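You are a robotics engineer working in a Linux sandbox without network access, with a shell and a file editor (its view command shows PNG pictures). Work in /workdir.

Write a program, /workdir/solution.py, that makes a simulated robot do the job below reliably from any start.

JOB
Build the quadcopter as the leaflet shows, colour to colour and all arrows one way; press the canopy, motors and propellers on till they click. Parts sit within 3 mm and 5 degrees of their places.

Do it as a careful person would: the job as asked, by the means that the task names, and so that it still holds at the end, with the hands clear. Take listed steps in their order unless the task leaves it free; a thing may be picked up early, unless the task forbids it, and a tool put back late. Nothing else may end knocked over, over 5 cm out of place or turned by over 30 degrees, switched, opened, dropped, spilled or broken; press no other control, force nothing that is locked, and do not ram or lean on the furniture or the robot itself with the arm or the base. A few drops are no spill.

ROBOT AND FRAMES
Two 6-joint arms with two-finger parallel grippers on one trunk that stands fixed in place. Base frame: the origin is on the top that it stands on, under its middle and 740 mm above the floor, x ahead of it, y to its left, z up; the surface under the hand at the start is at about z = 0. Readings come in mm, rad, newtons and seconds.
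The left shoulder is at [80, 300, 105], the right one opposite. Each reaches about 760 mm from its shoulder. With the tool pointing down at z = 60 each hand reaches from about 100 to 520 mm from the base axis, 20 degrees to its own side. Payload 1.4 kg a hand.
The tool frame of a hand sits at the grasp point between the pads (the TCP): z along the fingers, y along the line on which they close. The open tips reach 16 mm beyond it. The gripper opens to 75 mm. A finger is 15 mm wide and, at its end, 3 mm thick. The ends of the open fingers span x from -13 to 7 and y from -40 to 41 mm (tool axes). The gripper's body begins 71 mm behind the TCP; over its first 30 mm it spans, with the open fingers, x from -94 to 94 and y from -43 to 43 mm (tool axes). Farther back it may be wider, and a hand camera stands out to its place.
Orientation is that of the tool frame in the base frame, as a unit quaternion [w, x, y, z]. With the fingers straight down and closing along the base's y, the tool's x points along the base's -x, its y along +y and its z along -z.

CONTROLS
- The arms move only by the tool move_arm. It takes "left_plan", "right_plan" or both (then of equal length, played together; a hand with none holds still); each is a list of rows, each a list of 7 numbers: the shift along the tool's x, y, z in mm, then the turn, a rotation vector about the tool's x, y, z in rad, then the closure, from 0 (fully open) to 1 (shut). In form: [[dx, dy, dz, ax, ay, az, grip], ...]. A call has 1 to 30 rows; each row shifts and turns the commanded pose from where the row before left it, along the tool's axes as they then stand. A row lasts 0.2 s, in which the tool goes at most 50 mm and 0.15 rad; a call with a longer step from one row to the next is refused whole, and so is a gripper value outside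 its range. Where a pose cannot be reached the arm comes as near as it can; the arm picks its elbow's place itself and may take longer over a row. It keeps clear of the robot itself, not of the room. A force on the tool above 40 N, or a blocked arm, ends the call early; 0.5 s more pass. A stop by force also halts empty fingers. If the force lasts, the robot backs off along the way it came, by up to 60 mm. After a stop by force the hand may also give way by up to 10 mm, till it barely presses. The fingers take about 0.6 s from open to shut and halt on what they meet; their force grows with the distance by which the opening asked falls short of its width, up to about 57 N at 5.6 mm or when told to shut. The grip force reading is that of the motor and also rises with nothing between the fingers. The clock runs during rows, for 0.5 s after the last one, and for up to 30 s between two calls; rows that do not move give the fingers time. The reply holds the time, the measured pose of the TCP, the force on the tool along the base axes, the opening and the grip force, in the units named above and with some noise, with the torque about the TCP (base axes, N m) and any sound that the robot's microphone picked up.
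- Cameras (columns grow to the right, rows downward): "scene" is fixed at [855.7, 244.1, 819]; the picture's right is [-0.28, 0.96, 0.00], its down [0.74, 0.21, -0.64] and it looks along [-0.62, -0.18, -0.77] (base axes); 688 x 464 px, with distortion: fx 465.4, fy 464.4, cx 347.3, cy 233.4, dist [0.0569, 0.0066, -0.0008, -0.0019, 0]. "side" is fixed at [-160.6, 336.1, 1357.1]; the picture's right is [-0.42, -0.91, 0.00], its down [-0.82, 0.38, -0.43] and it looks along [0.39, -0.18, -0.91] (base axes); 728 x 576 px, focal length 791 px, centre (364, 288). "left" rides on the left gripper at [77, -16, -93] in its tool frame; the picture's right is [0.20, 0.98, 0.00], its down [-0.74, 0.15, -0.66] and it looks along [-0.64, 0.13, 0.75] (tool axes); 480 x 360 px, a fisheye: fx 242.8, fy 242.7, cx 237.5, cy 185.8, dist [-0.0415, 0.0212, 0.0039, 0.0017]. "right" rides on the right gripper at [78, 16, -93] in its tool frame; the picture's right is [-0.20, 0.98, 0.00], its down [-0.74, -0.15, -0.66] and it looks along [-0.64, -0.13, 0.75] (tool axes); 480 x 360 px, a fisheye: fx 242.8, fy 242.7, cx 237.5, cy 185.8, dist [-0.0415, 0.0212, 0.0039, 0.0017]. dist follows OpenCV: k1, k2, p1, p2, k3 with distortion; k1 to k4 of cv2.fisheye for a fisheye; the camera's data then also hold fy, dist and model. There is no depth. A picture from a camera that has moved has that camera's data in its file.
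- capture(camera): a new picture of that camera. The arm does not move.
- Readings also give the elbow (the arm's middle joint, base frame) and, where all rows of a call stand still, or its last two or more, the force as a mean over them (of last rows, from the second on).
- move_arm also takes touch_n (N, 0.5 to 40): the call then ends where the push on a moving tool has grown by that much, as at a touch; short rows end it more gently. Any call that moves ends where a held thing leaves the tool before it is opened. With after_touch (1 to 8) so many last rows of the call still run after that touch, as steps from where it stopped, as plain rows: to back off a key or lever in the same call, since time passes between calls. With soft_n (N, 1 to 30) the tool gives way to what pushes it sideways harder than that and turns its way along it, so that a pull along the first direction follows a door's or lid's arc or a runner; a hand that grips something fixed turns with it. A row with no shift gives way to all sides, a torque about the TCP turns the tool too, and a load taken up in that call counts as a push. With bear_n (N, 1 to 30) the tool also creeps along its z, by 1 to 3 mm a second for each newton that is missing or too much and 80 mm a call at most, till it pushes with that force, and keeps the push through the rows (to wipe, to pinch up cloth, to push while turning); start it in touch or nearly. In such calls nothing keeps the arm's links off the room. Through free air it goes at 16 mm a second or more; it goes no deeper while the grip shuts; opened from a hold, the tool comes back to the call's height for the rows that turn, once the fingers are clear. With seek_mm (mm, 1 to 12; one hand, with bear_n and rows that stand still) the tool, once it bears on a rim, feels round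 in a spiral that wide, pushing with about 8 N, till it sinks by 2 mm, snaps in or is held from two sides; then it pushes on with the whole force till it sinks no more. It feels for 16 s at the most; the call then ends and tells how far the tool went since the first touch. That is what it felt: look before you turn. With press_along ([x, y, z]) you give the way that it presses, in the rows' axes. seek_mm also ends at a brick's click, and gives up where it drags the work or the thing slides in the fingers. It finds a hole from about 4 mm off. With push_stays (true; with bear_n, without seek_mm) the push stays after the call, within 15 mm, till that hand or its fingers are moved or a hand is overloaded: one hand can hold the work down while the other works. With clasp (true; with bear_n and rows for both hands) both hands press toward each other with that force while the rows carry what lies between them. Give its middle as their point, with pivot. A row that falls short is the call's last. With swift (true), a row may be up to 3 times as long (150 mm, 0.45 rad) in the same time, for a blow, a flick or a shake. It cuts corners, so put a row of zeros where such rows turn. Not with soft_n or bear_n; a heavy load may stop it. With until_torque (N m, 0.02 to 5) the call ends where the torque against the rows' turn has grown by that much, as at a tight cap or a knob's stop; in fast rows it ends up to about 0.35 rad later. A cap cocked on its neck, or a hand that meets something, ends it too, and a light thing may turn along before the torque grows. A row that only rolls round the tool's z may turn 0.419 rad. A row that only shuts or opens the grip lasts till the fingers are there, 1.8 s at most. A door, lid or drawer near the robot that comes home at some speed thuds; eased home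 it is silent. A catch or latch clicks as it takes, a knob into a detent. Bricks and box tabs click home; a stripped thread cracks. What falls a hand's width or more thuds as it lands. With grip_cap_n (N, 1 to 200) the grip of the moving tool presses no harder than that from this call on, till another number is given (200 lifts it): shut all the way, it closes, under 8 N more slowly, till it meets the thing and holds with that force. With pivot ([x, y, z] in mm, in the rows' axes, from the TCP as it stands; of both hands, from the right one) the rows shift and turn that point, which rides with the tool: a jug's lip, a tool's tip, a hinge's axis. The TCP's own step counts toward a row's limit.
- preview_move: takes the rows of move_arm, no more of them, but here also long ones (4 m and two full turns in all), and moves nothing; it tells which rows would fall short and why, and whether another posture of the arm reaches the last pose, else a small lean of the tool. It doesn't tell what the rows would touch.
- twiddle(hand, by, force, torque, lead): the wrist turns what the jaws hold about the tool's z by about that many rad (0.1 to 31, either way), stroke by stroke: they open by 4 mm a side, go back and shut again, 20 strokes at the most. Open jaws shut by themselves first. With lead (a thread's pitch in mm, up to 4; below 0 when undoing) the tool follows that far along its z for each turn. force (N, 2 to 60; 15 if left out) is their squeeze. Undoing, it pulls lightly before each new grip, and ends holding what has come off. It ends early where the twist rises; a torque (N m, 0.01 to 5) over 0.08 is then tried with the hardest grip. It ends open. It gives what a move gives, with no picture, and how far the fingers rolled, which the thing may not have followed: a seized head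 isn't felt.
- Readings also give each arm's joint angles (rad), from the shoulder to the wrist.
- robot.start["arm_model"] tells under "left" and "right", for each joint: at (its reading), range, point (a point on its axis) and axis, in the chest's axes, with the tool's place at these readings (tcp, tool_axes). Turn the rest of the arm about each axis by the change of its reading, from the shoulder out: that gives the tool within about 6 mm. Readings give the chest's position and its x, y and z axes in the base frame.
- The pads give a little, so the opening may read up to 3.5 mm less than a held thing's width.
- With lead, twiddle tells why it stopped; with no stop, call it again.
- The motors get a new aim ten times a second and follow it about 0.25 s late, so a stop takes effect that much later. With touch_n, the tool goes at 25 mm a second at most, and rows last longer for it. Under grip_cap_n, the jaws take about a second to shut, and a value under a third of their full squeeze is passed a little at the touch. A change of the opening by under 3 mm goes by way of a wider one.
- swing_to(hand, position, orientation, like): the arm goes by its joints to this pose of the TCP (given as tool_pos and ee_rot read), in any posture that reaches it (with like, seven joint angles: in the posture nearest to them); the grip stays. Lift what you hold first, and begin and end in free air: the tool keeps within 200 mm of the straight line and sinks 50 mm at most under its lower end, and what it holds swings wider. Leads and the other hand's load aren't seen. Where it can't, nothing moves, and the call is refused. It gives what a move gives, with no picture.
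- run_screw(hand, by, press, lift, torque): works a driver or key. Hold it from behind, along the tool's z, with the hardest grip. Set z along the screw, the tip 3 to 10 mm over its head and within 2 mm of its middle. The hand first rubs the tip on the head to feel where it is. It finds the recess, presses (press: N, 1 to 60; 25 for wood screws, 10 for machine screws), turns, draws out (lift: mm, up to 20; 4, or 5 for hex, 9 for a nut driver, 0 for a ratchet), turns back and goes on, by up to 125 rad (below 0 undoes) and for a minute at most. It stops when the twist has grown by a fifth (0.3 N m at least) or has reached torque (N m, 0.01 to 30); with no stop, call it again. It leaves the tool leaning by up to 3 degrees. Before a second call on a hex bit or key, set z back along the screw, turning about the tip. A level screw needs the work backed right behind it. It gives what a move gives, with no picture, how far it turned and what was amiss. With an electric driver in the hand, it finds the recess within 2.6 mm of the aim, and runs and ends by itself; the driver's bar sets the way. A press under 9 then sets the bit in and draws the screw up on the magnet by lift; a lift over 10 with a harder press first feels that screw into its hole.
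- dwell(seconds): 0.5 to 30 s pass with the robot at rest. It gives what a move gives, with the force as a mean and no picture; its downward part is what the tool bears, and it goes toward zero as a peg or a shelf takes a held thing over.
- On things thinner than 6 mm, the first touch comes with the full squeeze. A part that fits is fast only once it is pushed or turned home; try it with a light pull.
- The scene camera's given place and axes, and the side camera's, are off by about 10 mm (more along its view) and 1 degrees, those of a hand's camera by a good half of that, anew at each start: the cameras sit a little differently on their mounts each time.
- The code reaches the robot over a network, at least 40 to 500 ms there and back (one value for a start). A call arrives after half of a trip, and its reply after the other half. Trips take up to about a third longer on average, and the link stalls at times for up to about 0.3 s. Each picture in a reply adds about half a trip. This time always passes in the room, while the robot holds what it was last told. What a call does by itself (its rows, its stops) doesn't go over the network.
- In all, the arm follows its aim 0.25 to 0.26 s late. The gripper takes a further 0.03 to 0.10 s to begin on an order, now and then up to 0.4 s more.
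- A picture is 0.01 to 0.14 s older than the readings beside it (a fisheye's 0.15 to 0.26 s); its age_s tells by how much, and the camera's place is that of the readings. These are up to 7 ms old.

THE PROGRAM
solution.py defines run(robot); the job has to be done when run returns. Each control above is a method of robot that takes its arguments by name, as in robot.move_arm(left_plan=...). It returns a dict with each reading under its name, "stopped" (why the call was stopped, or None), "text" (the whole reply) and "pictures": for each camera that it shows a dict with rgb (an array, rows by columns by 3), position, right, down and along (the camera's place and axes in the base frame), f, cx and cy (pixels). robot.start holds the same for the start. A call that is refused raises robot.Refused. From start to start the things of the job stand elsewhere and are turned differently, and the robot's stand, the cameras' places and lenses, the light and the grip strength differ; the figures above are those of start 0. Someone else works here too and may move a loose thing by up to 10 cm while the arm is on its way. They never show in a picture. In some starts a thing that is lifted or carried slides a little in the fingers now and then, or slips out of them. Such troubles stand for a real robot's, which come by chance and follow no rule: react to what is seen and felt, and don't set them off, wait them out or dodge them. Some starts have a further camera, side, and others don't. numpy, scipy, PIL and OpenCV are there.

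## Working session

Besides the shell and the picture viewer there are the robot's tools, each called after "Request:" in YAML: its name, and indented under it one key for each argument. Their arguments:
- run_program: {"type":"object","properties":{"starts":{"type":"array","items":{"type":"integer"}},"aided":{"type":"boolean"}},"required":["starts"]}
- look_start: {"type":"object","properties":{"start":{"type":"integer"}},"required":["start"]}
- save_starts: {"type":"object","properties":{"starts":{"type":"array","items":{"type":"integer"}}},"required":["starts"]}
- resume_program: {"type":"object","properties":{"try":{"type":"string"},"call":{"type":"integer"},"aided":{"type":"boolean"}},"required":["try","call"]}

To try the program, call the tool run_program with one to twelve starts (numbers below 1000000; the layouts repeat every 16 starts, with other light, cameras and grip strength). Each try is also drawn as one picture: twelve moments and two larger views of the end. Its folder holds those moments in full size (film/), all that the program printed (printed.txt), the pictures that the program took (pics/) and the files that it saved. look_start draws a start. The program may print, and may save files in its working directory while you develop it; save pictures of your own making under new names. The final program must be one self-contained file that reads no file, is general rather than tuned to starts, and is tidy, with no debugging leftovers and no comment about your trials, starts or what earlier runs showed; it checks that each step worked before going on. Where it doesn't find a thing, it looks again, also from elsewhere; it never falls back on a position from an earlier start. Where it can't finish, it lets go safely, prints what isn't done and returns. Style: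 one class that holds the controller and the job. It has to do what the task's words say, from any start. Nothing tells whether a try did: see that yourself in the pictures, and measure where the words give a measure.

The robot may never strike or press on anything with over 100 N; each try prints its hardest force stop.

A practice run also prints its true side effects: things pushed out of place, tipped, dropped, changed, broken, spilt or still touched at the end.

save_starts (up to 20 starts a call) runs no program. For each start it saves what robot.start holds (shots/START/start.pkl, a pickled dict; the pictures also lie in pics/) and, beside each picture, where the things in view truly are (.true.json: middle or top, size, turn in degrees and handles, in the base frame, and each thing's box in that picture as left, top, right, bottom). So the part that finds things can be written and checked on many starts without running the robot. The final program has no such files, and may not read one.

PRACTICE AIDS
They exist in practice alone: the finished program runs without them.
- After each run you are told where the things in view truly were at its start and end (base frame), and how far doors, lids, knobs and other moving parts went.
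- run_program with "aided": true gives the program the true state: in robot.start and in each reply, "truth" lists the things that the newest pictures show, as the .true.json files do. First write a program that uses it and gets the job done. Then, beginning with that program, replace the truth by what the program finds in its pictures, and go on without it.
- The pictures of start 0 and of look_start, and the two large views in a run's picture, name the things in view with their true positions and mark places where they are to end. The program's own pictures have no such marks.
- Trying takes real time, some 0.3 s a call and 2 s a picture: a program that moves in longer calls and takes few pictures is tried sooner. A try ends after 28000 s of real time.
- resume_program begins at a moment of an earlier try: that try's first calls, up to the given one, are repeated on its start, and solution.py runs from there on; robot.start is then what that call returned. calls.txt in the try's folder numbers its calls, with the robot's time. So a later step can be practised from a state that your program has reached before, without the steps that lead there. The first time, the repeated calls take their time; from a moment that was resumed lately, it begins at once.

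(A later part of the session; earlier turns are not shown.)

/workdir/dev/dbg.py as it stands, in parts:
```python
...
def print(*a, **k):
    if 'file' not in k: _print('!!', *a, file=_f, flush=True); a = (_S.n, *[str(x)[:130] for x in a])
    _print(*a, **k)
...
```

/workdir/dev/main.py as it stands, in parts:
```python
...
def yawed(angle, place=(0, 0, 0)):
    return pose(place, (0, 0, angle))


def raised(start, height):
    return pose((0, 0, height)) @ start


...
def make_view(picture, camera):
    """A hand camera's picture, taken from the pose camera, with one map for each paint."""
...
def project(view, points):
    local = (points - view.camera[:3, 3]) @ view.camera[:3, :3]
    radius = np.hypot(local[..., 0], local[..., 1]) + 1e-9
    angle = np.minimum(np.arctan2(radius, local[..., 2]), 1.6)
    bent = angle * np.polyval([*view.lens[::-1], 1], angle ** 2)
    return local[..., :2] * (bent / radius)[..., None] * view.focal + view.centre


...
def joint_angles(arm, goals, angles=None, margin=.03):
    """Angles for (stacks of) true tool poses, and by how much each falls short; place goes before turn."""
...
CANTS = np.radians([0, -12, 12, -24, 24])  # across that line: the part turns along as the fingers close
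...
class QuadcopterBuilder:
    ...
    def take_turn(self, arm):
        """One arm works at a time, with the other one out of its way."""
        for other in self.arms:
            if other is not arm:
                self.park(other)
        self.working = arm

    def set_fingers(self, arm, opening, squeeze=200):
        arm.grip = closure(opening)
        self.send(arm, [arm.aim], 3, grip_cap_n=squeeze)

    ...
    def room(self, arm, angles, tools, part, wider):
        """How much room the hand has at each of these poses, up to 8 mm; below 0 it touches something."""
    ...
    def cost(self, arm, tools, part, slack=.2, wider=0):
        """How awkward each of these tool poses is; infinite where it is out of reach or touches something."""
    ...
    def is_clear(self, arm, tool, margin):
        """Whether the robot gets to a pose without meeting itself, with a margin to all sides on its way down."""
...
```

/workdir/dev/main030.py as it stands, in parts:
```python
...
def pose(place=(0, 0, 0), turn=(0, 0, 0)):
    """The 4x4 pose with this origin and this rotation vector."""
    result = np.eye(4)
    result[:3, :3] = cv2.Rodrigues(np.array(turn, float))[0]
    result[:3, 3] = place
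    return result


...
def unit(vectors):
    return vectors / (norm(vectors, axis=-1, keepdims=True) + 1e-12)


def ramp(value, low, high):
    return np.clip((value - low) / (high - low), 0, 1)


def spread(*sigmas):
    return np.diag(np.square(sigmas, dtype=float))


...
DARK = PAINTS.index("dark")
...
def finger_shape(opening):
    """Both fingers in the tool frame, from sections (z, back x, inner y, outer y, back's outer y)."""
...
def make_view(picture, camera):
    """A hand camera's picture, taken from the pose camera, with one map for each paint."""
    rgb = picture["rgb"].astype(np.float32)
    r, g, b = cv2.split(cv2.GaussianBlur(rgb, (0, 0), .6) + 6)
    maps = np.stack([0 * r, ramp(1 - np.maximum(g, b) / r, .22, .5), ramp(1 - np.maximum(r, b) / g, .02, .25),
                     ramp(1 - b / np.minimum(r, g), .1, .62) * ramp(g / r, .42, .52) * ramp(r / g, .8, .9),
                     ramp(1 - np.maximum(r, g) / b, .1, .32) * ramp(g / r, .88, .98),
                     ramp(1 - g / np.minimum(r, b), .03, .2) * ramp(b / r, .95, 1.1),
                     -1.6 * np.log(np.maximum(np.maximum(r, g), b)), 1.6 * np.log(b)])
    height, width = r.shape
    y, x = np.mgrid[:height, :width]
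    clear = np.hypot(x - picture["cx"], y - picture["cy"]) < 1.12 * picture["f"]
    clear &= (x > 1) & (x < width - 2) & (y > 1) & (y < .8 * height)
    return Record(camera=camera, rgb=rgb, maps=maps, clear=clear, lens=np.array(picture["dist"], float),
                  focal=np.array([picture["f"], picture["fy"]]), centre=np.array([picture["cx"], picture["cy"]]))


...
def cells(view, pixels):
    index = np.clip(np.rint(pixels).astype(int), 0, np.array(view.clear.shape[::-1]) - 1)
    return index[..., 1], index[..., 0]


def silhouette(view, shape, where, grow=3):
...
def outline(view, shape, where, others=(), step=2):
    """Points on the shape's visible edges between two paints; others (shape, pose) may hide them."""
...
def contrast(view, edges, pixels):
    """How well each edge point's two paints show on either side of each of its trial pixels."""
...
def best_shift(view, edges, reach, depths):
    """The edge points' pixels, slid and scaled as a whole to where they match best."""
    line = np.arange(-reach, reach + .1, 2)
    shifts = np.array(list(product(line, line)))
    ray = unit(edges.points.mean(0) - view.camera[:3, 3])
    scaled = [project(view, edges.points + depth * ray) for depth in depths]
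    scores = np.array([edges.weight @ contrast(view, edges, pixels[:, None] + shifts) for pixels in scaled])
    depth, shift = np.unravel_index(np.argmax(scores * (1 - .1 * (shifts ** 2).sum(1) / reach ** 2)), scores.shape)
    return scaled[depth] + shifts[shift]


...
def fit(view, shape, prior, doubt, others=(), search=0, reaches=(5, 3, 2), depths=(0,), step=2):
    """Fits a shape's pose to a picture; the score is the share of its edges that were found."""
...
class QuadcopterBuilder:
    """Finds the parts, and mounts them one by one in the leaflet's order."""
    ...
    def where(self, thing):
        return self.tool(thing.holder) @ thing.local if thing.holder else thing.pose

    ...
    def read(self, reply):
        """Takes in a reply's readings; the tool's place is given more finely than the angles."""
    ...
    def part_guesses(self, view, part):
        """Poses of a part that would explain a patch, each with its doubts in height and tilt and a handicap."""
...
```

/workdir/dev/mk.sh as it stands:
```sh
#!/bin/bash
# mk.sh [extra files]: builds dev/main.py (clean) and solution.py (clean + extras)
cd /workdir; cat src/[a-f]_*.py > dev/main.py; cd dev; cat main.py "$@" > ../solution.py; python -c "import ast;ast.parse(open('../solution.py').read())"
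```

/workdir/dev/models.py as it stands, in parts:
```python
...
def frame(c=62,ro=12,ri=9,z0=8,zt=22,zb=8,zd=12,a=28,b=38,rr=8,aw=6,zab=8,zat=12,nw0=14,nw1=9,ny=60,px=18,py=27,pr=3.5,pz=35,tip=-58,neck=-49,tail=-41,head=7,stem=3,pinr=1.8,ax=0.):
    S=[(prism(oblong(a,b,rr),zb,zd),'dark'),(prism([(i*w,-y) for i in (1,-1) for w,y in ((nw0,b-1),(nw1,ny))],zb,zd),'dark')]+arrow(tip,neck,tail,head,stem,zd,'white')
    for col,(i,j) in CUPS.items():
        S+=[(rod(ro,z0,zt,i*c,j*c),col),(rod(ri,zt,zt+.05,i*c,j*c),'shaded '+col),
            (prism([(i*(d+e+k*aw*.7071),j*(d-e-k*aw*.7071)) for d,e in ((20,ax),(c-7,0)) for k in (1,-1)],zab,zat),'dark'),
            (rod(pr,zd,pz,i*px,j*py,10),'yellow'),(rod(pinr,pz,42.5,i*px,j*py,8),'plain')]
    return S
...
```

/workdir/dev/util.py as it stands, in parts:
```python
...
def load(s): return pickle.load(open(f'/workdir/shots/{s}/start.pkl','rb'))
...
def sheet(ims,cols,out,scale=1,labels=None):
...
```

View /workdir/v/a.png

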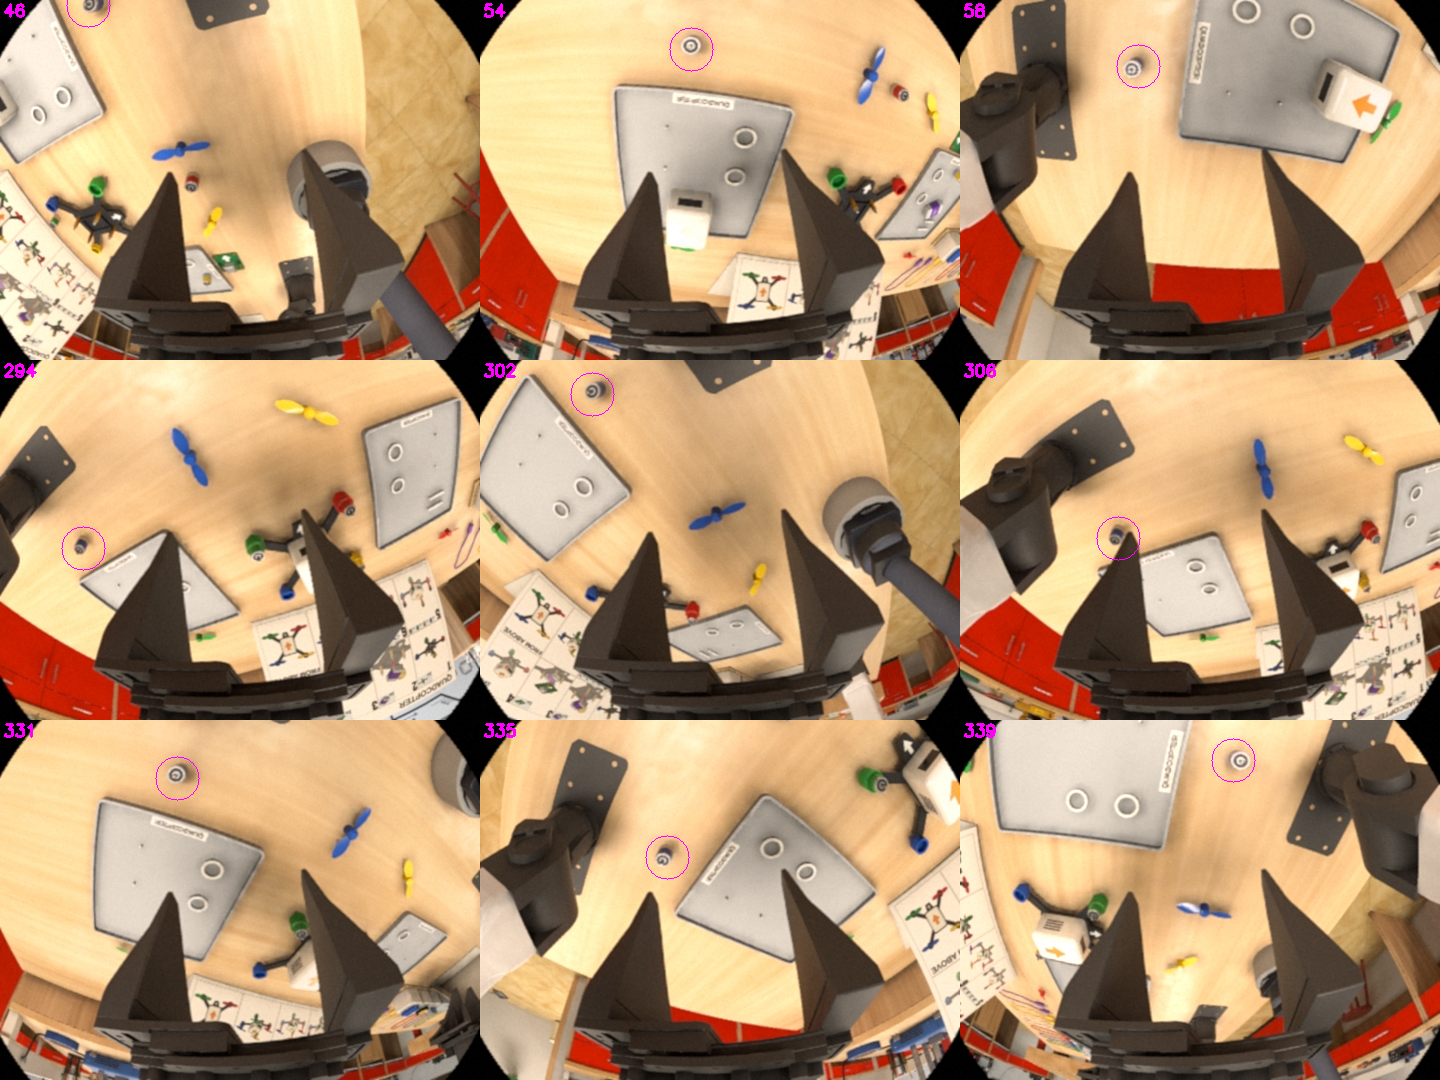

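```bash
cd /workdir/dev; export OMP_NUM_THREADS=1; cat > mkds.py <<'E'
# data set of survey pictures with true motor places
import pickle,glob,numpy as np
from main import *
out=[]
for f in sorted(glob.glob('../runs/02[4-7]*/log.pkl')+glob.glob('../runs/03*/log.pkl')):
    start,log=pickle.load(open(f,'rb'))
    if start['time_s']>1: continue
    c=0
    for n,(k,kw,r) in enumerate(log,1):
        if k=='capture' and r.get('truth'):
            c+=1
            if c<=14 or ('120' in f and 285<n<480): out.append(dict(run=f.split('/')[2],n=n,arm=kw['camera'],pic=r['pictures'][kw['camera']],cam=kw['cam'],truth=r['truth']))
pickle.dump(out,open('/tmp/ds.pkl','wb')); print(len(out),len({o['run'] for o in out}))
E
python mkds.py; cat > q5.py <<'E'
import pickle
from util import *
from main import *
np.set_printoptions(precision=2,suppress=True,linewidth=200)
ds=pickle.load(open('/tmp/ds.pkl','rb')); R={}; ims=[];N=[]
for o in ds:
    v=make_view(o['pic'],o['cam']); rgb=cv2.GaussianBlur(v.rgb,(0,0),.6)+6
    e=R.setdefault(o['run'][4:],dict(b=[],f={'left':[],'right':[]}))
    m=np.median(v.rgb[310:350,190:290].reshape(-1,3),0); e['f'][o['arm']].append(m/m[1])
    for t in o['truth']:
        if t['name']=='blue motor':
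            d=v.camera[:3,3]-t['centre']; px=project(v,np.array([t['centre']],float))[0].astype(int)
            if norm(d)<400 and 20<px[0]<460 and 20<px[1]<280:
                w=rgb[px[1]-20:px[1]+20,px[0]-20:px[0]+20].reshape(-1,3); s=np.sort(1-w[:,:2].max(1)/w[:,2])[-10]
                e['b'].append(s)
                if '120' in o['run'] and len(ims)<12: ims.append(cv2.resize(o['pic']['rgb'][px[1]-20:px[1]+20,px[0]-20:px[0]+20,::-1],None,fx=5,fy=5,interpolation=cv2.INTER_NEAREST)); N.append(f"{o['n']} {s:.2f}")
for k,e in sorted(R.items(),key=lambda x:max(x[1]['b']+[0]))[:16]: print(k,np.sort(e['b'])[::-1][:4],*[np.mean(x,0)[[0,2]] for x in e['f'].values()])
sheet(ims,6,'../v/a.png',1,N)
E
python q5.py
```

```text
645 43
start40 [-0.02 -0.03] [1.7 0.9] [1.34 0.85]
start24 [0.08] [1.02 0.96] [1.18 0.9 ]
start37 [0.2  0.2  0.02 0.02] [1.2  0.84] [1.07 0.87]
start120 [0.21 0.18 0.16 0.16] [1.17 0.84] [1.26 0.8 ]
start51 [0.26 0.02] [1.03 0.94] [1.   0.97]
start35 [0.31 0.28 0.27 0.05] [1.17 0.86] [1.14 0.89]
start21 [0.32 0.26 0.05] [1.11 0.9 ] [1.18 0.88]
start34 [0.36 0.35 0.33 0.32] [1.04 0.94] [1.23 0.82]
start102 [0.36 0.32 0.27 0.26] [1.24 0.81] [1.29 0.78]
start39 [0.37 0.36 0.35 0.34] [1.14 0.87] [1.25 0.81]
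start33 [ 0.37  0.29  0.23 -0.06] [1.17 0.85] [1.23 0.82]
start23 [0.38 0.37 0.36 0.35] [1.92 0.87] [1.23 0.8 ]
start46 [0.39 0.38 0.3 ] [1.16 0.89] [1.77 0.77]
start44 [0.39 0.03] [1.04 0.96] [1.08 0.92]
start70 [0.39 0.37 0.36 0.32] [1.   0.96] [1.5  0.78]
start28 [ 0.4   0.39  0.36 -0.02] [1.03 0.93] [1.09 0.89]
```

View /workdir/v/a.png

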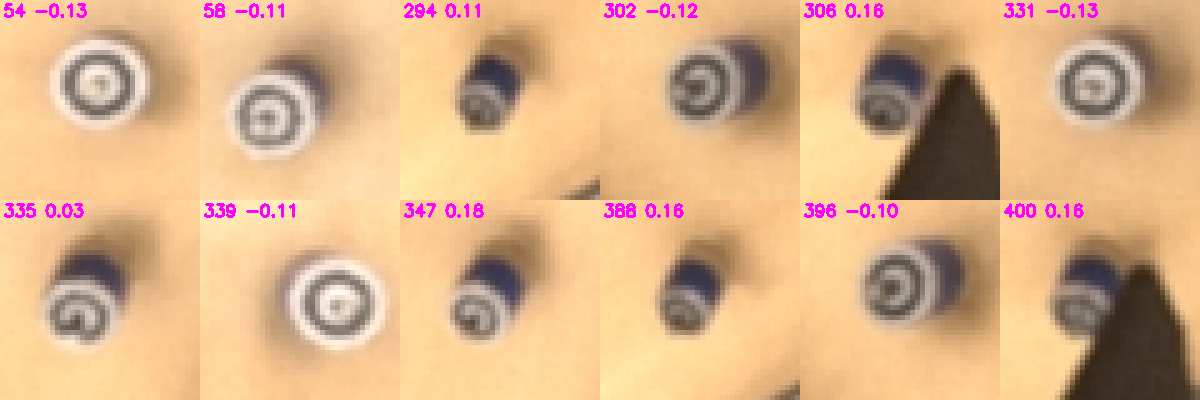

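```bash
cd /workdir/dev; export OMP_NUM_THREADS=1; cat > q6.py <<'E'
import pickle,sys
from main030 import *
np.set_printoptions(precision=2,suppress=True,linewidth=200)
ds=pickle.load(open('/tmp/ds.pkl','rb')); T={}; S={}
class B(QuadcopterBuilder): pass
for run in sorted({o['run'] for o in ds}):
    start,log=pickle.load(open(f'../runs/{run}/log.pkl','rb')); b=B(Record(start=start))
    for arm in b.arms:
        v=make_view(start['pictures'][arm.name],arm.camera); m=silhouette(v,finger_shape(75),pose(),0)&v.clear
        f=lambda rgb:(lambda c:c/c[1])(np.median(rgb[m],0)+6)
        own=[o for o in ds if o['run']==run and o['arm']==arm.name][:7]
        T[run,arm.name]=f(v.rgb); a=np.array([f(o['pic']['rgb']) for o in own]); tb=np.array([np.median(o['pic']['rgb'][20:180,120:360].reshape(-1,3),0) for o in own])
        S[run,arm.name]=np.r_[f(v.rgb)[[0,2]],a.mean(0)[[0,2]],a.std(0)[[0,2]],np.median(tb,0),np.median(v.rgb[m])]
pickle.dump(T,open('/tmp/tint.pkl','wb'))
K=sorted(S,key=lambda k:S[k][0]/S[k][1])
for k in K[:3]+K[10::12]+K[-3:]+[k for k in K if '120' in k[0]]: print(k,S[k])
print(np.mean(list(S.values()),0))
E
python q6.py
```

```text
('030_start51', 'left') [  0.95   0.97   0.98   0.94   0.02   0.02 165.   172.   149.    52.  ]
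('024_start24', 'left') [  1.01   0.99   1.04   0.96   0.03   0.01 189.   190.   170.    63.  ]
('030_start44', 'left') [  1.     0.97   1.04   0.95   0.02   0.03 185.   186.   166.    53.  ]
('026_start35', 'left') [  1.03   0.92   1.07   0.9    0.03   0.03 212.   197.   162.    58.  ]
('027_start37', 'right') [  1.04   0.9    1.06   0.88   0.02   0.01 214.   201.   166.    60.  ]
('030_start32', 'left') [  1.09   0.91   1.1    0.89   0.03   0.03 192.   185.   150.    51.  ]
('026_start54', 'left') [  1.1    0.9    1.13   0.87   0.05   0.03 248.   217.   178.    65.  ]
('024_start23', 'left') [  1.11   0.89   1.26   0.88   0.31   0.02 210.   192.   154.    66.  ]
('032_start120', 'left') [  1.11   0.86   1.14   0.85   0.04   0.03 240.   206.   165.    67.  ]
('027_start34', 'right') [  1.2    0.85   1.21   0.85   0.05   0.02 220.   188.   151.    58.  ]
('026_start54', 'right') [  1.14   0.81   1.14   0.82   0.02   0.01 213.   182.   142.    50.  ]
('030_start33', 'right') [  1.18   0.83   1.19   0.82   0.02   0.01 211.   181.   143.    56.  ]
('032_start120', 'right') [  1.22   0.81   1.24   0.81   0.02   0.01 238.   193.   141.    59.  ]
('032_start120', 'left') [  1.11   0.86   1.14   0.85   0.04   0.03 240.   206.   165.    67.  ]
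('032_start120', 'right') [  1.22   0.81   1.24   0.81   0.02   0.01 238.   193.   141.    59.  ]
[  1.09   0.9    1.12   0.89   0.03   0.02 201.3  182.47 149.56  55.28]
```

```bash
cd /workdir/dev; export OMP_NUM_THREADS=1; cat > q7.py <<'E'
import pickle,sys
from main030 import *
np.set_printoptions(precision=2,suppress=True,linewidth=200)
ds=pickle.load(open('/tmp/ds.pkl','rb')); T=pickle.load(open('/tmp/tint.pkl','rb'))
start,_=pickle.load(open('../runs/032_start120/log.pkl','rb')); b=QuadcopterBuilder(Record(start=start)); arm=b.arms[0]
mode=sys.argv[1]; res=[]
for o in ds:
    pic=dict(o['pic']); t=T[o['run'],o['arm']]
    if mode!='0': pic['rgb']=pic['rgb']*(np.array(eval(mode))/t)
    v=make_view(pic,o['cam']); v.seen=set(); v.patches={}
    for p in b.parts:
        tr=[x for x in o['truth'] if x['name'].endswith(p.name)]
        G=list(b.part_guesses(v,p)); near=[g for g in G if tr and norm(g[0][:2,3]-tr[0]['centre'][:2])<40]; best=-1
        if tr and norm(v.camera[:3,3]-tr[0]['centre'])<380 and v.clear[cells(v,project(v,np.array(tr[0]['centre'],float)))]:
            best=0
            for g,h,rock,hc in near:
                if hc: continue
                f=fit(v,p.shape,g,spread(20,20,h+3,rock+.03,rock+.03,.3),(),10,(8,5,3,2))
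                if f.shown>.6: best=max(best,f.score)
        res.append((p.name,t[0]/t[2],best,len(G)-len(near),'120' in o['run']))
for p in b.parts:
    a=np.array([r[1:] for r in res if r[0]==p.name],float); s=''
    for m in (a[:,0]<1.15,(a[:,0]>=1.15)&(a[:,0]<1.28),(a[:,0]>=1.28)&(a[:,3]==0),a[:,3]==1):
        x=a[m&(a[:,1]>=0),1]; s+=f' | n{len(x):3d} hit {np.mean(x>.55) if len(x) else 0:.2f} sc {x[x>.4].mean() if (x>.4).any() else 0:.2f} f {a[m,2].mean():4.1f}'
    print(f'{p.name[:12]:12s}',s)
E
python q7.py 0 > /tmp/a0 & python q7.py "(1.06,1,.92)" > /tmp/a1; wait; paste -d'\n' /tmp/a0 /tmp/a1
```

```text
battery       | n 62 hit 0.90 sc 0.82 f  0.2 | n141 hit 0.92 sc 0.78 f  0.3 | n 18 hit 0.67 sc 0.64 f  0.2 | n 42 hit 0.14 sc 0.93 f  0.1
battery       | n 62 hit 0.92 sc 0.82 f  0.4 | n141 hit 0.90 sc 0.78 f  0.2 | n 18 hit 0.78 sc 0.73 f  0.2 | n 42 hit 0.14 sc 0.91 f  0.1
board         | n 44 hit 0.77 sc 0.68 f  2.2 | n109 hit 0.65 sc 0.63 f  1.7 | n 19 hit 0.47 sc 0.58 f  2.0 | n 38 hit 0.03 sc 0.55 f  0.1
board         | n 44 hit 0.77 sc 0.67 f  2.1 | n109 hit 0.71 sc 0.65 f  1.8 | n 19 hit 0.68 sc 0.63 f  2.3 | n 38 hit 0.11 sc 0.61 f  0.7
canopy        | n 29 hit 0.72 sc 0.70 f 25.3 | n149 hit 0.71 sc 0.70 f 25.9 | n 50 hit 0.74 sc 0.72 f 31.2 | n 39 hit 0.72 sc 0.81 f 22.5
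canopy        | n 29 hit 0.72 sc 0.71 f 26.7 | n149 hit 0.70 sc 0.70 f 24.7 | n 50 hit 0.72 sc 0.71 f 26.5 | n 39 hit 0.62 sc 0.82 f 16.0
red motor     | n 48 hit 0.88 sc 0.77 f  1.0 | n119 hit 0.87 sc 0.77 f  0.6 | n 26 hit 0.88 sc 0.79 f  0.8 | n 41 hit 0.44 sc 0.66 f  0.6
red motor     | n 48 hit 0.96 sc 0.80 f  1.0 | n119 hit 0.87 sc 0.76 f  0.6 | n 26 hit 0.88 sc 0.76 f  0.6 | n 41 hit 0.46 sc 0.64 f  0.3
green motor   | n 26 hit 0.92 sc 0.80 f  0.9 | n114 hit 0.84 sc 0.73 f  0.8 | n 45 hit 0.71 sc 0.72 f  0.6 | n 40 hit 0.45 sc 0.65 f  0.5
green motor   | n 26 hit 0.92 sc 0.79 f  1.0 | n114 hit 0.84 sc 0.73 f  0.8 | n 45 hit 0.80 sc 0.75 f  0.7 | n 40 hit 0.47 sc 0.68 f  0.6
yellow motor  | n 44 hit 0.80 sc 0.78 f  2.8 | n104 hit 0.90 sc 0.79 f  3.2 | n 21 hit 0.81 sc 0.82 f  3.6 | n 23 hit 0.22 sc 0.58 f  2.4
yellow motor  | n 44 hit 0.82 sc 0.79 f  3.1 | n104 hit 0.88 sc 0.79 f  2.9 | n 21 hit 0.81 sc 0.82 f  2.8 | n 23 hit 0.26 sc 0.59 f  1.5
blue motor    | n 26 hit 0.58 sc 0.69 f  0.8 | n111 hit 0.53 sc 0.71 f  0.3 | n 45 hit 0.67 sc 0.70 f  0.4 | n 21 hit 0.00 sc 0.00 f  0.8
blue motor    | n 26 hit 0.54 sc 0.68 f  0.6 | n111 hit 0.61 sc 0.72 f  0.3 | n 45 hit 0.78 sc 0.75 f  0.3 | n 21 hit 0.10 sc 0.58 f  0.6
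red propelle  | n 43 hit 0.91 sc 0.87 f  2.1 | n 99 hit 0.86 sc 0.91 f  2.1 | n 16 hit 0.75 sc 0.96 f  2.2 | n  3 hit 1.00 sc 0.95 f  3.1
red propelle  | n 43 hit 0.88 sc 0.88 f  2.4 | n 99 hit 0.85 sc 0.91 f  1.9 | n 16 hit 0.75 sc 0.96 f  1.9 | n  3 hit 1.00 sc 0.97 f  2.6
green propel  | n 30 hit 1.00 sc 0.91 f  3.2 | n 91 hit 0.99 sc 0.93 f  3.1 | n 40 hit 1.00 sc 0.89 f  2.8 | n  7 hit 1.00 sc 0.75 f  2.8
green propel  | n 30 hit 1.00 sc 0.90 f  3.2 | n 91 hit 0.99 sc 0.93 f  3.1 | n 40 hit 1.00 sc 0.88 f  2.8 | n  7 hit 1.00 sc 0.88 f  2.9
yellow prope  | n 39 hit 0.82 sc 0.81 f  5.9 | n 93 hit 0.84 sc 0.86 f  6.5 | n 17 hit 1.00 sc 0.82 f  7.2 | n 39 hit 0.90 sc 0.82 f  6.8
yellow prope  | n 39 hit 0.87 sc 0.79 f  6.0 | n 93 hit 0.83 sc 0.86 f  6.2 | n 17 hit 1.00 sc 0.84 f  6.3 | n 39 hit 0.92 sc 0.86 f  4.9
blue propell  | n 31 hit 1.00 sc 0.84 f  2.4 | n105 hit 0.87 sc 0.82 f  1.5 | n 50 hit 0.86 sc 0.88 f  1.5 | n 39 hit 0.77 sc 0.80 f  1.8
blue propell  | n 31 hit 1.00 sc 0.84 f  1.8 | n105 hit 0.88 sc 0.82 f  1.5 | n 50 hit 0.86 sc 0.85 f  1.5 | n 39 hit 0.90 sc 0.88 f  1.9
```

```bash
cd /workdir/dev; export OMP_NUM_THREADS=1; cat > q8.py <<'E'
import pickle,sys
src=open('main030.py').read().replace("ramp(1 - np.maximum(r, g) / b, .1, .32) * ramp(g / r, .88, .98)",sys.argv[1]); exec(src)
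ds=pickle.load(open('/tmp/ds.pkl','rb')); T=pickle.load(open('/tmp/tint.pkl','rb'))
start,_=pickle.load(open('../runs/032_start120/log.pkl','rb')); b=QuadcopterBuilder(Record(start=start)); arm=b.arms[0]
res=[]; P=[p for p in b.parts if p.paint=='blue']
for o in ds:
    pic=dict(o['pic']); t=T[o['run'],o['arm']]
    pic['rgb']=pic['rgb']*(np.array((1.06,1,.92))/t)
    v=make_view(pic,o['cam']); v.seen=set(); v.patches={}
    blue=[np.array(x['centre'][:2]) for x in o['truth'] if 'blue' in x['name']]; fr=[np.array(x['centre'][:2]) for x in o['truth'] if 'frame' in x['name']]
    for p in P:
        tr=[x for x in o['truth'] if x['name'].endswith(p.name)]
        G=list(b.part_guesses(v,p)); best=-1; fp=0; nf=0
        if tr and norm(v.camera[:3,3]-tr[0]['centre'])<380 and v.clear[cells(v,project(v,np.array(tr[0]['centre'],float)))]: best=0
        for g,h,rock,hc in G:
            if hc: continue
            near=tr and norm(g[:2,3]-tr[0]['centre'][:2])<40
            if not near and (any(norm(g[:2,3]-x)<60 for x in blue) or any(70<norm(g[:2,3]-x)<110 for x in fr)): continue
            f=fit(v,p.shape,g,spread(20,20,h+3,rock+.03,rock+.03,.3),(),10,(8,5,3,2)); nf+=not near
            if f.shown>.6:
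                if near and best>=0: best=max(best,f.score)
                elif not near: fp+=f.score>.55
        res.append((p.name,t[0]/t[2],best,nf,'120' in o['run'],fp))
print(sys.argv[1])
for p in P:
    a=np.array([r[1:] for r in res if r[0]==p.name],float); s=''
    for m in (a[:,0]<1.15,(a[:,0]>=1.15)&(a[:,0]<1.28),(a[:,0]>=1.28)&(a[:,3]==0),a[:,3]==1):
        x=a[m&(a[:,1]>=0),1]; s+=f' | hit {np.mean(x>.55) if len(x) else 0:.2f} sc {x[x>.4].mean() if (x>.4).any() else 0:.2f} f {a[m,2].mean():3.1f}'
    print(f'{p.name[:12]:12s}',s,'FP',a[:,4].sum())
E
printf '%s\0' "ramp(1 - np.maximum(r, g) / b, .1, .32) * ramp(g / r, .88, .98)" "ramp(1 - np.maximum(r, g) / b, .1, .32) * ramp(g / r, .8, .9)" "ramp(1 - np.maximum(r, g) / b, .02, .25) * ramp(g / r, .8, .9)" "ramp(1 - np.maximum(r, g) / b, -.04, .25) * ramp(g / r, .8, .9)" "ramp(1 - np.maximum(r, g) / b, -.1, .3) * ramp(g / r, .8, .9)" "ramp(1 - np.maximum(r, g) / b, .02, .18) * ramp(g / r, .8, .9)" | xargs -0 -P2 -n1 python q8.py
```

```text
ramp(1 - np.maximum(r, g) / b, .1, .32) * ramp(g / r, .8, .9)
blue motor    | hit 0.54 sc 0.68 f 0.6 | hit 0.61 sc 0.72 f 0.3 | hit 0.78 sc 0.75 f 0.2 | hit 0.10 sc 0.58 f 0.0 FP 0.0
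blue propell  | hit 1.00 sc 0.84 f 0.4 | hit 0.88 sc 0.83 f 0.2 | hit 0.86 sc 0.85 f 0.2 | hit 0.90 sc 0.88 f 0.0 FP 0.0
ramp(1 - np.maximum(r, g) / b, .1, .32) * ramp(g / r, .88, .98)
blue motor    | hit 0.54 sc 0.68 f 0.1 | hit 0.61 sc 0.72 f 0.1 | hit 0.78 sc 0.75 f 0.0 | hit 0.10 sc 0.58 f 0.0 FP 0.0
blue propell  | hit 1.00 sc 0.84 f 0.2 | hit 0.88 sc 0.82 f 0.1 | hit 0.86 sc 0.85 f 0.1 | hit 0.90 sc 0.88 f 0.0 FP 0.0
ramp(1 - np.maximum(r, g) / b, .02, .25) * ramp(g / r, .8, .9)
blue motor    | hit 0.54 sc 0.72 f 1.2 | hit 0.75 sc 0.76 f 1.2 | hit 0.87 sc 0.77 f 0.7 | hit 0.10 sc 0.67 f 0.5 FP 0.0
blue propell  | hit 0.94 sc 0.81 f 0.8 | hit 0.83 sc 0.77 f 0.7 | hit 0.82 sc 0.76 f 0.6 | hit 0.95 sc 0.90 f 0.7 FP 0.0
ramp(1 - np.maximum(r, g) / b, -.04, .25) * ramp(g / r, .8, .9)
blue motor    | hit 0.58 sc 0.73 f 1.9 | hit 0.75 sc 0.76 f 1.5 | hit 0.87 sc 0.79 f 0.9 | hit 0.14 sc 0.67 f 0.5 FP 1.0
blue propell  | hit 0.94 sc 0.81 f 1.3 | hit 0.80 sc 0.74 f 1.1 | hit 0.78 sc 0.74 f 0.9 | hit 0.92 sc 0.92 f 1.2 FP 2.0
ramp(1 - np.maximum(r, g) / b, -.1, .3) * ramp(g / r, .8, .9)
blue motor    | hit 0.58 sc 0.71 f 2.0 | hit 0.73 sc 0.76 f 1.8 | hit 0.84 sc 0.79 f 1.3 | hit 0.19 sc 0.76 f 0.5 FP 1.0
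blue propell  | hit 0.94 sc 0.84 f 1.4 | hit 0.87 sc 0.78 f 1.3 | hit 0.84 sc 0.78 f 1.1 | hit 0.95 sc 0.92 f 1.2 FP 1.0
ramp(1 - np.maximum(r, g) / b, .02, .18) * ramp(g / r, .8, .9)
blue motor    | hit 0.62 sc 0.71 f 1.9 | hit 0.77 sc 0.75 f 1.5 | hit 0.89 sc 0.78 f 0.9 | hit 0.24 sc 0.65 f 0.5 FP 2.0
blue propell  | hit 0.74 sc 0.77 f 1.3 | hit 0.68 sc 0.69 f 1.1 | hit 0.58 sc 0.64 f 0.8 | hit 0.92 sc 0.90 f 1.1 FP 2.0
```

```bash
cd /workdir/dev; export OMP_NUM_THREADS=1; cat > q9.py <<'E'
import pickle,sys
src=open('main030.py').read().replace("ramp(1 - np.maximum(r, g) / b, .1, .32) * ramp(g / r, .88, .98)",sys.argv[1]); exec(src)
ds=pickle.load(open('/tmp/ds.pkl','rb')); T=pickle.load(open('/tmp/tint.pkl','rb'))
start,_=pickle.load(open('../runs/032_start120/log.pkl','rb')); b=QuadcopterBuilder(Record(start=start)); p=b.parts[6]; res=[]
for o in ds:
    tr=[x for x in o['truth'] if x['name']==p.name]
    if not tr: continue
    c=np.array(tr[0]['centre'],float); pic=dict(o['pic']); pic['rgb']=pic['rgb']*(np.array((1.06,1,.92))/T[o['run'],o['arm']])
    v=make_view(pic,o['cam']); v.seen=set(); v.patches={}; d=v.camera[:3,3]-c
    if norm(d)>380 or not v.clear[cells(v,project(v,c))]: continue
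    arm=b.arms[o['arm']=='right']; hid=silhouette(v,finger_shape(75),v.camera@inv(arm.camera),10)[cells(v,project(v,c))]
    if hid: continue
    G=[g for g in b.part_guesses(v,p) if norm(g[0][:2,3]-c[:2])<40]
    f=[fit(v,p.shape,g[0],spread(20,20,5,.04,.04,.3),(),10,(8,5,3,2)) for g in G]
    f2=fit(v,p.shape,pose(c-[0,0,15]),spread(20,20,5,.04,.04,.3),(),20,(8,5,3,2))
    ang=np.degrees(np.arccos(d[2]/norm(d))); res.append((ang,norm(d),len(G)>0,max([x.score for x in f]+[0])>.55,f2.score>.55))
    if '120' in o['run'] and o['n']<400: print(o['n'],int(norm(d)),int(ang),[round(x.score,2) for x in f],round(f2.score,2),end=' | ')
r=np.array(res,float); print()
for lo,hi in ((0,15),(15,22),(22,28),(28,35),(35,45),(45,90)):
    m=(r[:,0]>=lo)&(r[:,0]<hi); print(lo,hi,m.sum(),r[m,1:].mean(0).round(2),end=' | ')
print()
E
python q9.py "ramp(1 - np.maximum(r, g) / b, .1, .32) * ramp(g / r, .88, .98)" | sed 's/np.float64//g' > /tmp/a0 & python q9.py "ramp(1 - np.maximum(r, g) / b, -.05, .32) * ramp(g / r, .8, .9)" | sed 's/np.float64//g'; wait; cat /tmp/a0
```

```text
46 255 31 [] 0.71 | 54 222 10 [] 0.71 | 58 229 18 [] 0.73 | 294 337 48 [(0.18)] 0.19 | 302 244 27 [] 0.64 | 331 228 17 [] 0.68 | 335 257 32 [(0.33)] 0.33 | 339 222 10 [] 0.7 | 347 295 40 [(0.34)] 0.36 | 351 248 27 [(0.76)] 0.82 | 359 324 43 [(0.4)] 0.71 | 388 339 47 [(0.2)] 0.39 | 396 245 27 [] 0.65 | 
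0 15 13 [221.09   0.     0.     1.  ] | 15 22 12 [221.09   0.5    0.5    1.  ] | 22 28 8 [239.06   0.62   0.62   1.  ] | 28 35 32 [251.71   0.97   0.84   0.84] | 35 45 56 [280.04   0.98   0.79   0.79] | 45 90 65 [339.28   1.     0.74   0.66] | 
46 255 31 [] 0.58 | 54 222 10 [] 0.69 | 58 229 18 [] 0.66 | 294 337 48 [(0.44)] 0.19 | 302 244 27 [] 0.62 | 331 228 17 [] 0.68 | 335 257 32 [] 0.3 | 339 222 10 [] 0.68 | 347 295 40 [(0.36)] 0.36 | 351 248 27 [(0.74)] 0.76 | 359 324 43 [(0.4)] 0.42 | 388 339 47 [(0.4)] 0.39 | 396 245 27 [] 0.6 | 
0 15 13 [221.09   0.     0.     1.  ] | 15 22 12 [221.09   0.     0.     1.  ] | 22 28 8 [239.06   0.62   0.62   1.  ] | 28 35 32 [251.71   0.91   0.81   0.84] | 35 45 56 [280.04   0.98   0.7    0.77] | 45 90 65 [339.28   0.95   0.68   0.6 ] | 
```

```bash
cd /workdir/dev; export OMP_NUM_THREADS=1; cat > q10.py <<'E'
import pickle,sys
from util import sheet
src=open('main030.py').read().replace("ramp(1 - np.maximum(r, g) / b, .1, .32) * ramp(g / r, .88, .98)",sys.argv[1]); exec(src)
ds=pickle.load(open('/tmp/ds.pkl','rb')); T=pickle.load(open('/tmp/tint.pkl','rb'))
start,_=pickle.load(open('../runs/032_start120/log.pkl','rb')); b=QuadcopterBuilder(Record(start=start)); p=b.parts[6]; A=[];B=[];N=[]
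for o in ds:
    if '120' not in o['run'] or o['n'] not in (294,335,347,359,388,351): continue
    c=np.array([173,-273,15.]); pic=dict(o['pic']); pic['rgb']=pic['rgb']*(np.array((1.06,1,.92))/T[o['run'],o['arm']])
    v=make_view(pic,o['cam']); v.seen=set(); v.patches={}
    G=[g for g in b.part_guesses(v,p) if norm(g[0][:2,3]-c[:2])<40]
    f=fit(v,p.shape,G[0][0],spread(20,20,5,.04,.04,.3),(),10,(8,5,3,2)); f3=fit(v,p.shape,G[0][0],spread(20,20,5,.04,.04,.3),(),6,(3,2,2)); px=project(v,c).astype(int)-20
    for L,im in ((A,v.rgb[...,::-1]),(B,np.dstack([v.maps[4]*255]*3))):
        im=cv2.resize(np.pad(im,((20,20),(20,20),(0,0)))[px[1]+20:px[1]+60,px[0]+20:px[0]+60].clip(0,255).astype(np.uint8),None,fx=6,fy=6,interpolation=cv2.INTER_NEAREST)
        for q in outline(v,p.shape,f.pose if L is A else G[0][0]).pixels: cv2.circle(im,tuple(((q-px+.5)*6).astype(int)),1,(0,255,0),-1)
        L.append(im)
    N.append(f"{o['n']} {f.score:.2f} {f3.score:.2f}")
sheet(A+B,6,'../v/a.png',1,N+N)
E
python q10.py "ramp(1 - np.maximum(r, g) / b, -.05, .32) * ramp(g / r, .8, .9)"
```

```text
(no output)
```

View /workdir/v/a.png

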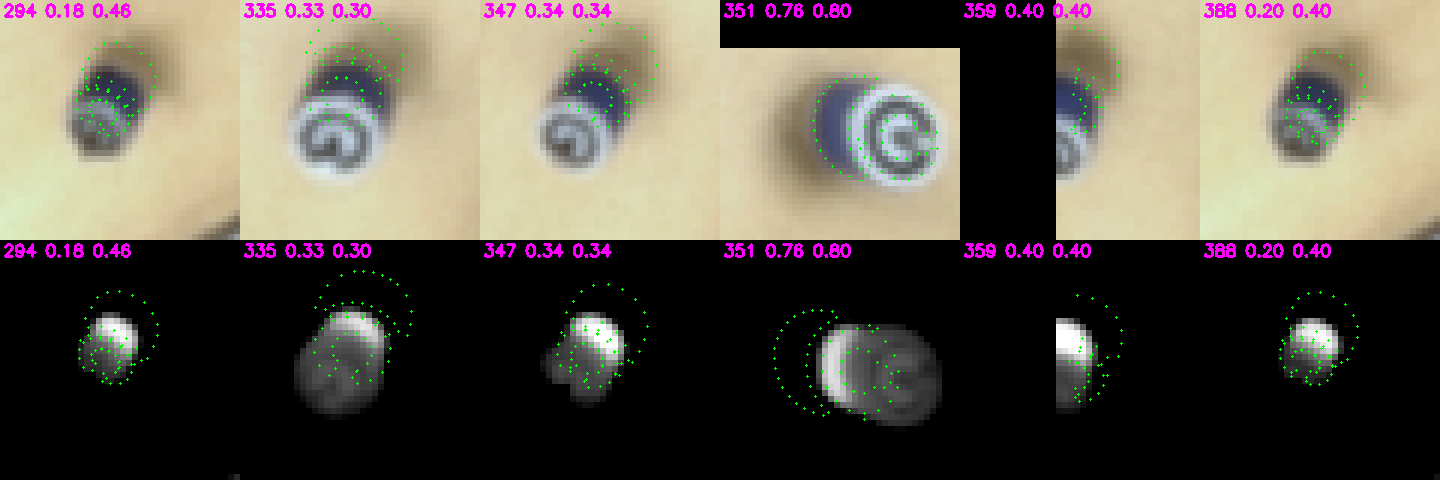

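```bash
cd /workdir/dev; export OMP_NUM_THREADS=1; cat > q11.py <<'E'
import pickle,sys
blue,wd,off,reach=sys.argv[1].split(';')
src=open('main030.py').read().replace("ramp(1 - np.maximum(r, g) / b, .1, .32) * ramp(g / r, .88, .98)",f"ramp(1 - np.maximum(r, g) / b, {blue}) * ramp(g / r, .83, .93)")
src=src.replace("[edges.weight @ contrast(",f"[edges.weight * np.where((edges.paint % DARK > 0).any(0) & (edges.paint<7).all(0), 1, {wd}) @ contrast("); exec(src)
ds=pickle.load(open('/tmp/ds.pkl','rb')); T=pickle.load(open('/tmp/tint.pkl','rb'))
start,_=pickle.load(open('../runs/032_start120/log.pkl','rb')); b=QuadcopterBuilder(Record(start=start)); res=[]
for o in ds:
    pic=dict(o['pic']); pic['rgb']=pic['rgb']*(np.array((1.06,1,.92))/T[o['run'],o['arm']])
    v=make_view(pic,o['cam']); v.seen=set(); v.patches={}; arm=b.arms[o['arm']=='right']; hid=silhouette(v,finger_shape(75),v.camera@inv(arm.camera),10)
    for k,p in enumerate(b.parts[3:7]):
        tr=[x for x in o['truth'] if x['name']==p.name and x['centre'][2]<25]
        if not tr: continue
        c=np.array(tr[0]['centre'],float); d=v.camera[:3,3]-c; at=cells(v,project(v,c))
        if norm(d)>380 or not v.clear[at] or hid[at]: continue
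        G=[g[0] for g in b.part_guesses(v,p) if norm(g[0][:2,3]-c[:2])<40]
        f=[fit(v,p.shape,pose(-float(off)*unit(d*[1,1,0]))@g,spread(20,20,5,.04,.04,.3),(),*eval(reach)) for g in G]
        res.append((k+(k==3 and '120' in o['run']),max([x.score for x in f]+[0])))
r=np.array(res); print(sys.argv[1].ljust(36),*[f'{np.mean(x>.55):.2f}/{np.mean(x>0):.2f} {x[x>0].mean():.2f} |' for x in [r[r[:,0]==k,1] for k in range(5)]])
E
printf '%s\0' ".1,.32;1;0;10,(8,5,3,2)" ".1,.32;.4;0;10,(8,5,3,2)" ".1,.32;.2;6;10,(8,5,3,2)" ".1,.32;.2;6;10,(3,2,2)" ".1,.32;1;6;2,(3,2,2)" ".05,.28;.2;6;10,(3,2,2)" ".05,.28;.4;0;10,(3,2,2)" ".05,.28;.2;0;10,(3,2,2)"  ".05,.28;.2;0;10,(4,3,2)" ".05,.28;.2;0;10,(2,2,2)" | xargs -0 -P2 -n1 python q11.py
```

```text
.1,.32;.4;0;10,(8,5,3,2)             0.92/0.94 0.76 | 0.93/0.98 0.74 | 0.91/0.93 0.79 | 0.73/0.85 0.68 | 0.21/0.47 0.50 |
.1,.32;1;0;10,(8,5,3,2)              0.92/0.94 0.76 | 0.89/0.98 0.73 | 0.90/0.93 0.78 | 0.67/0.85 0.66 | 0.11/0.47 0.46 |
.1,.32;.2;6;10,(3,2,2)               0.93/0.94 0.77 | 0.91/0.98 0.74 | 0.92/0.93 0.79 | 0.75/0.85 0.69 | 0.26/0.47 0.58 |
.1,.32;.2;6;10,(8,5,3,2)             0.91/0.94 0.76 | 0.93/0.98 0.73 | 0.90/0.93 0.78 | 0.72/0.85 0.68 | 0.32/0.47 0.58 |
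.1,.32;1;6;2,(3,2,2)                 0.93/0.94 0.77 | 0.92/0.98 0.74 | 0.92/0.93 0.79 | 0.75/0.85 0.69 | 0.26/0.47 0.60 |
.05,.28;.2;6;10,(3,2,2)              0.93/0.94 0.77 | 0.91/0.98 0.74 | 0.92/0.93 0.79 | 0.81/0.90 0.71 | 0.37/0.53 0.63 |
.05,.28;.4;0;10,(3,2,2)              0.93/0.94 0.77 | 0.93/0.98 0.74 | 0.92/0.93 0.79 | 0.80/0.90 0.71 | 0.32/0.53 0.61 |
.05,.28;.2;0;10,(3,2,2)              0.93/0.94 0.77 | 0.93/0.98 0.74 | 0.92/0.93 0.79 | 0.81/0.90 0.71 | 0.32/0.53 0.62 |
.05,.28;.2;0;10,(4,3,2)              0.93/0.94 0.77 | 0.93/0.98 0.74 | 0.92/0.93 0.79 | 0.80/0.90 0.71 | 0.32/0.53 0.63 |
.05,.28;.2;0;10,(2,2,2)              0.93/0.94 0.77 | 0.93/0.98 0.74 | 0.92/0.93 0.79 | 0.80/0.90 0.71 | 0.32/0.53 0.62 |
```

```bash
cd /workdir/dev; export OMP_NUM_THREADS=1; grep -n "preview" ../runs/031_start115/calls.txt | sed -n '30p;100p' | cut -c1-260; cat ed.py; cat > q12.py <<'E'
import pickle
from main import *
np.set_printoptions(precision=2,suppress=True,linewidth=200)
start,_=pickle.load(open('../runs/032_start120/log.pkl','rb')); b=QuadcopterBuilder(Record(start=start)); p=b.parts[0]
b.frame.pose=yawed(np.radians(-85),(313,42,0)); p.pose=yawed(np.radians(77),(73,206,0))
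print(b.arms[1].low,b.arms[1].high); print(b.arms[1].points)
for arm in b.arms[1:]:
  holds,_=b.holds(arm,p)
  for cant in np.radians([24,30,36,45,-24,-30,-36,-45]):
    tools=p.pose@holds@pose((0,0,16),(cant,0,0))@pose((0,0,-16))
    a,s=joint_angles(arm,np.array([tools,raised(tools,25)]),margin=.04); k=s.max(0).argmin()
    if s.max(0)[k]<25: print(arm.name,round(cant*57.3),k,s[:,k],a[0,k],b.room(arm,a[0],tools,p,0)[k])
E
python q12.py; python - <<'E'
from util import *
sheet([cv2.imread(f'../runs/031_start115/pics/{n}_left.png')[:300] for n in ('087','092','097')],3,'../v/a.png',1,[87,92,97])
E
```

```text
96:96 112.0 s preview_move
167:167 120.8 s preview_move
import glob
def rep(a,b,n=1):
    fs=[f for f in glob.glob('/workdir/src/*.py') if a in open(f).read()]; assert len(fs)==1,(fs,a)
    s=open(fs[0]).read(); assert n==0 or s.count(a)==n,(s.count(a),a); open(fs[0],'w').write(s.replace(a,b))
def fn(name,new):
    """replace a function or method by name"""
    import re
    for f in glob.glob('/workdir/src/*.py'):
        s=open(f).read(); m=re.search(r'^( *)def '+name+r'\(',s,re.M)
        if m:
            ind=len(m.group(1)); e=re.compile(r'\n\n+(?= {0,%d}\S)|\n*\Z'%ind).search(s,m.end())
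            open(f,'w').write(s[:m.start()]+new.strip('\n')+s[e.start():] if new else s[:m.start()]+s[e.end():]); return
    assert 0,name
[-2.58 -1.54  0.03 -1.54  0.03 -2.06] [3.02 2.06 3.05 1.54 3.11 2.06]
[[  60.1 -300.2   64.1]
 [  80.1 -300.   105. ]
 [ 196.3 -299.   342.1]
 [ 447.9 -296.7  359.8]
 [ 485.6 -296.4  284.9]
 [ 445.3 -296.4  250.6]]
right 24 0 [0. 0.] [ 1.83  0.85  1.22  0.87  2.2  -1.26] 2.6838575044356574
right 30 0 [0. 0.] [ 1.84  0.76  1.43  0.63  2.23 -1.32] -4.369546181365418
right 36 6 [0. 0.] [ 1.51  0.41  1.93  0.03  1.26 -1.1 ] -5.867437807957195
right 45 6 [0. 0.] [ 1.54  0.38  2.1  -0.25  1.36 -1.04] -19.46110969529597
right -24 10 [0. 0.] [1.48 0.55 1.61 0.56 1.61 1.7 ] 2.645057209256592
right -30 13 [0. 0.] [1.68 0.56 1.59 0.55 2.17 1.64] 2.0407078564789565
right -36 10 [0. 0.] [1.49 0.43 1.9  0.17 1.64 1.69] -1.5190608027268837
right -45 10 [0. 0.] [ 1.5   0.39  2.09 -0.13  1.67  1.69] -9.072828648630441
```

View /workdir/v/a.png

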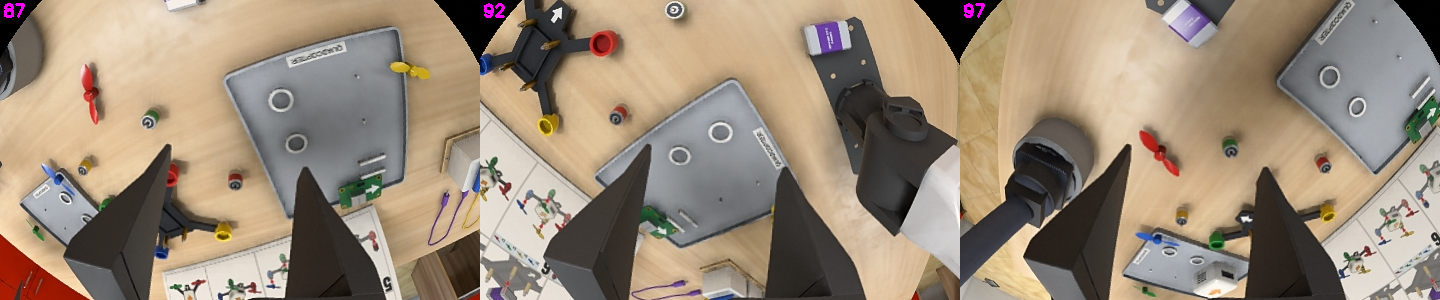

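```bash
cd /workdir/dev; export OMP_NUM_THREADS=1; cat > e12.py <<'E'

import re
np.set_printoptions(precision=2, suppress=True, linewidth=250)
def run(robot):
    pics = {n: robot.capture(camera=n)['pictures'][n] for n in ('left', 'right')}
    robot.start['pictures'] = pics
    b = QuadcopterBuilder(robot); p = b.parts[0]
    b.frame.pose = yawed(np.radians(-85), (313, 42, 0)); p.pose = yawed(np.radians(77), (73, 206, 0))
    pv = robot.preview_move; last = []
    class R:
        def __getattr__(s, k): return getattr(robot, k)
        def preview_move(s, **k):
            r = pv(**k); last.append(r['text']); return r
    b.robot = R()
    for arm in b.arms[::-1]:
        b.take_turn(arm); b.set_fingers(arm, 37)
        holds, _ = b.holds(arm, p)
        for cant in CANTS:
            tools = raised(p.pose @ holds @ pose((0, 0, 16), (cant, 0, 0)) @ pose((0, 0, -16)), 4 * abs(cant) / .4)
            c = b.cost(arm, tools, p, 8); out = {}
            for k in np.flatnonzero(c < np.inf):
                ok = b.is_clear(arm, tools[k], 3)
                m = re.search(r'[^.\n]*would meet[^.\n]*', last[-1])
                out.setdefault(m.group(0)[-150:] if m else 'ok', []).append(int(k))
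            print(arm.name, round(cant * 57.3), list(out.items())[:4])
        print(last[-1][:600])
E
./mk.sh e12.py
```

```text
(no output)
```

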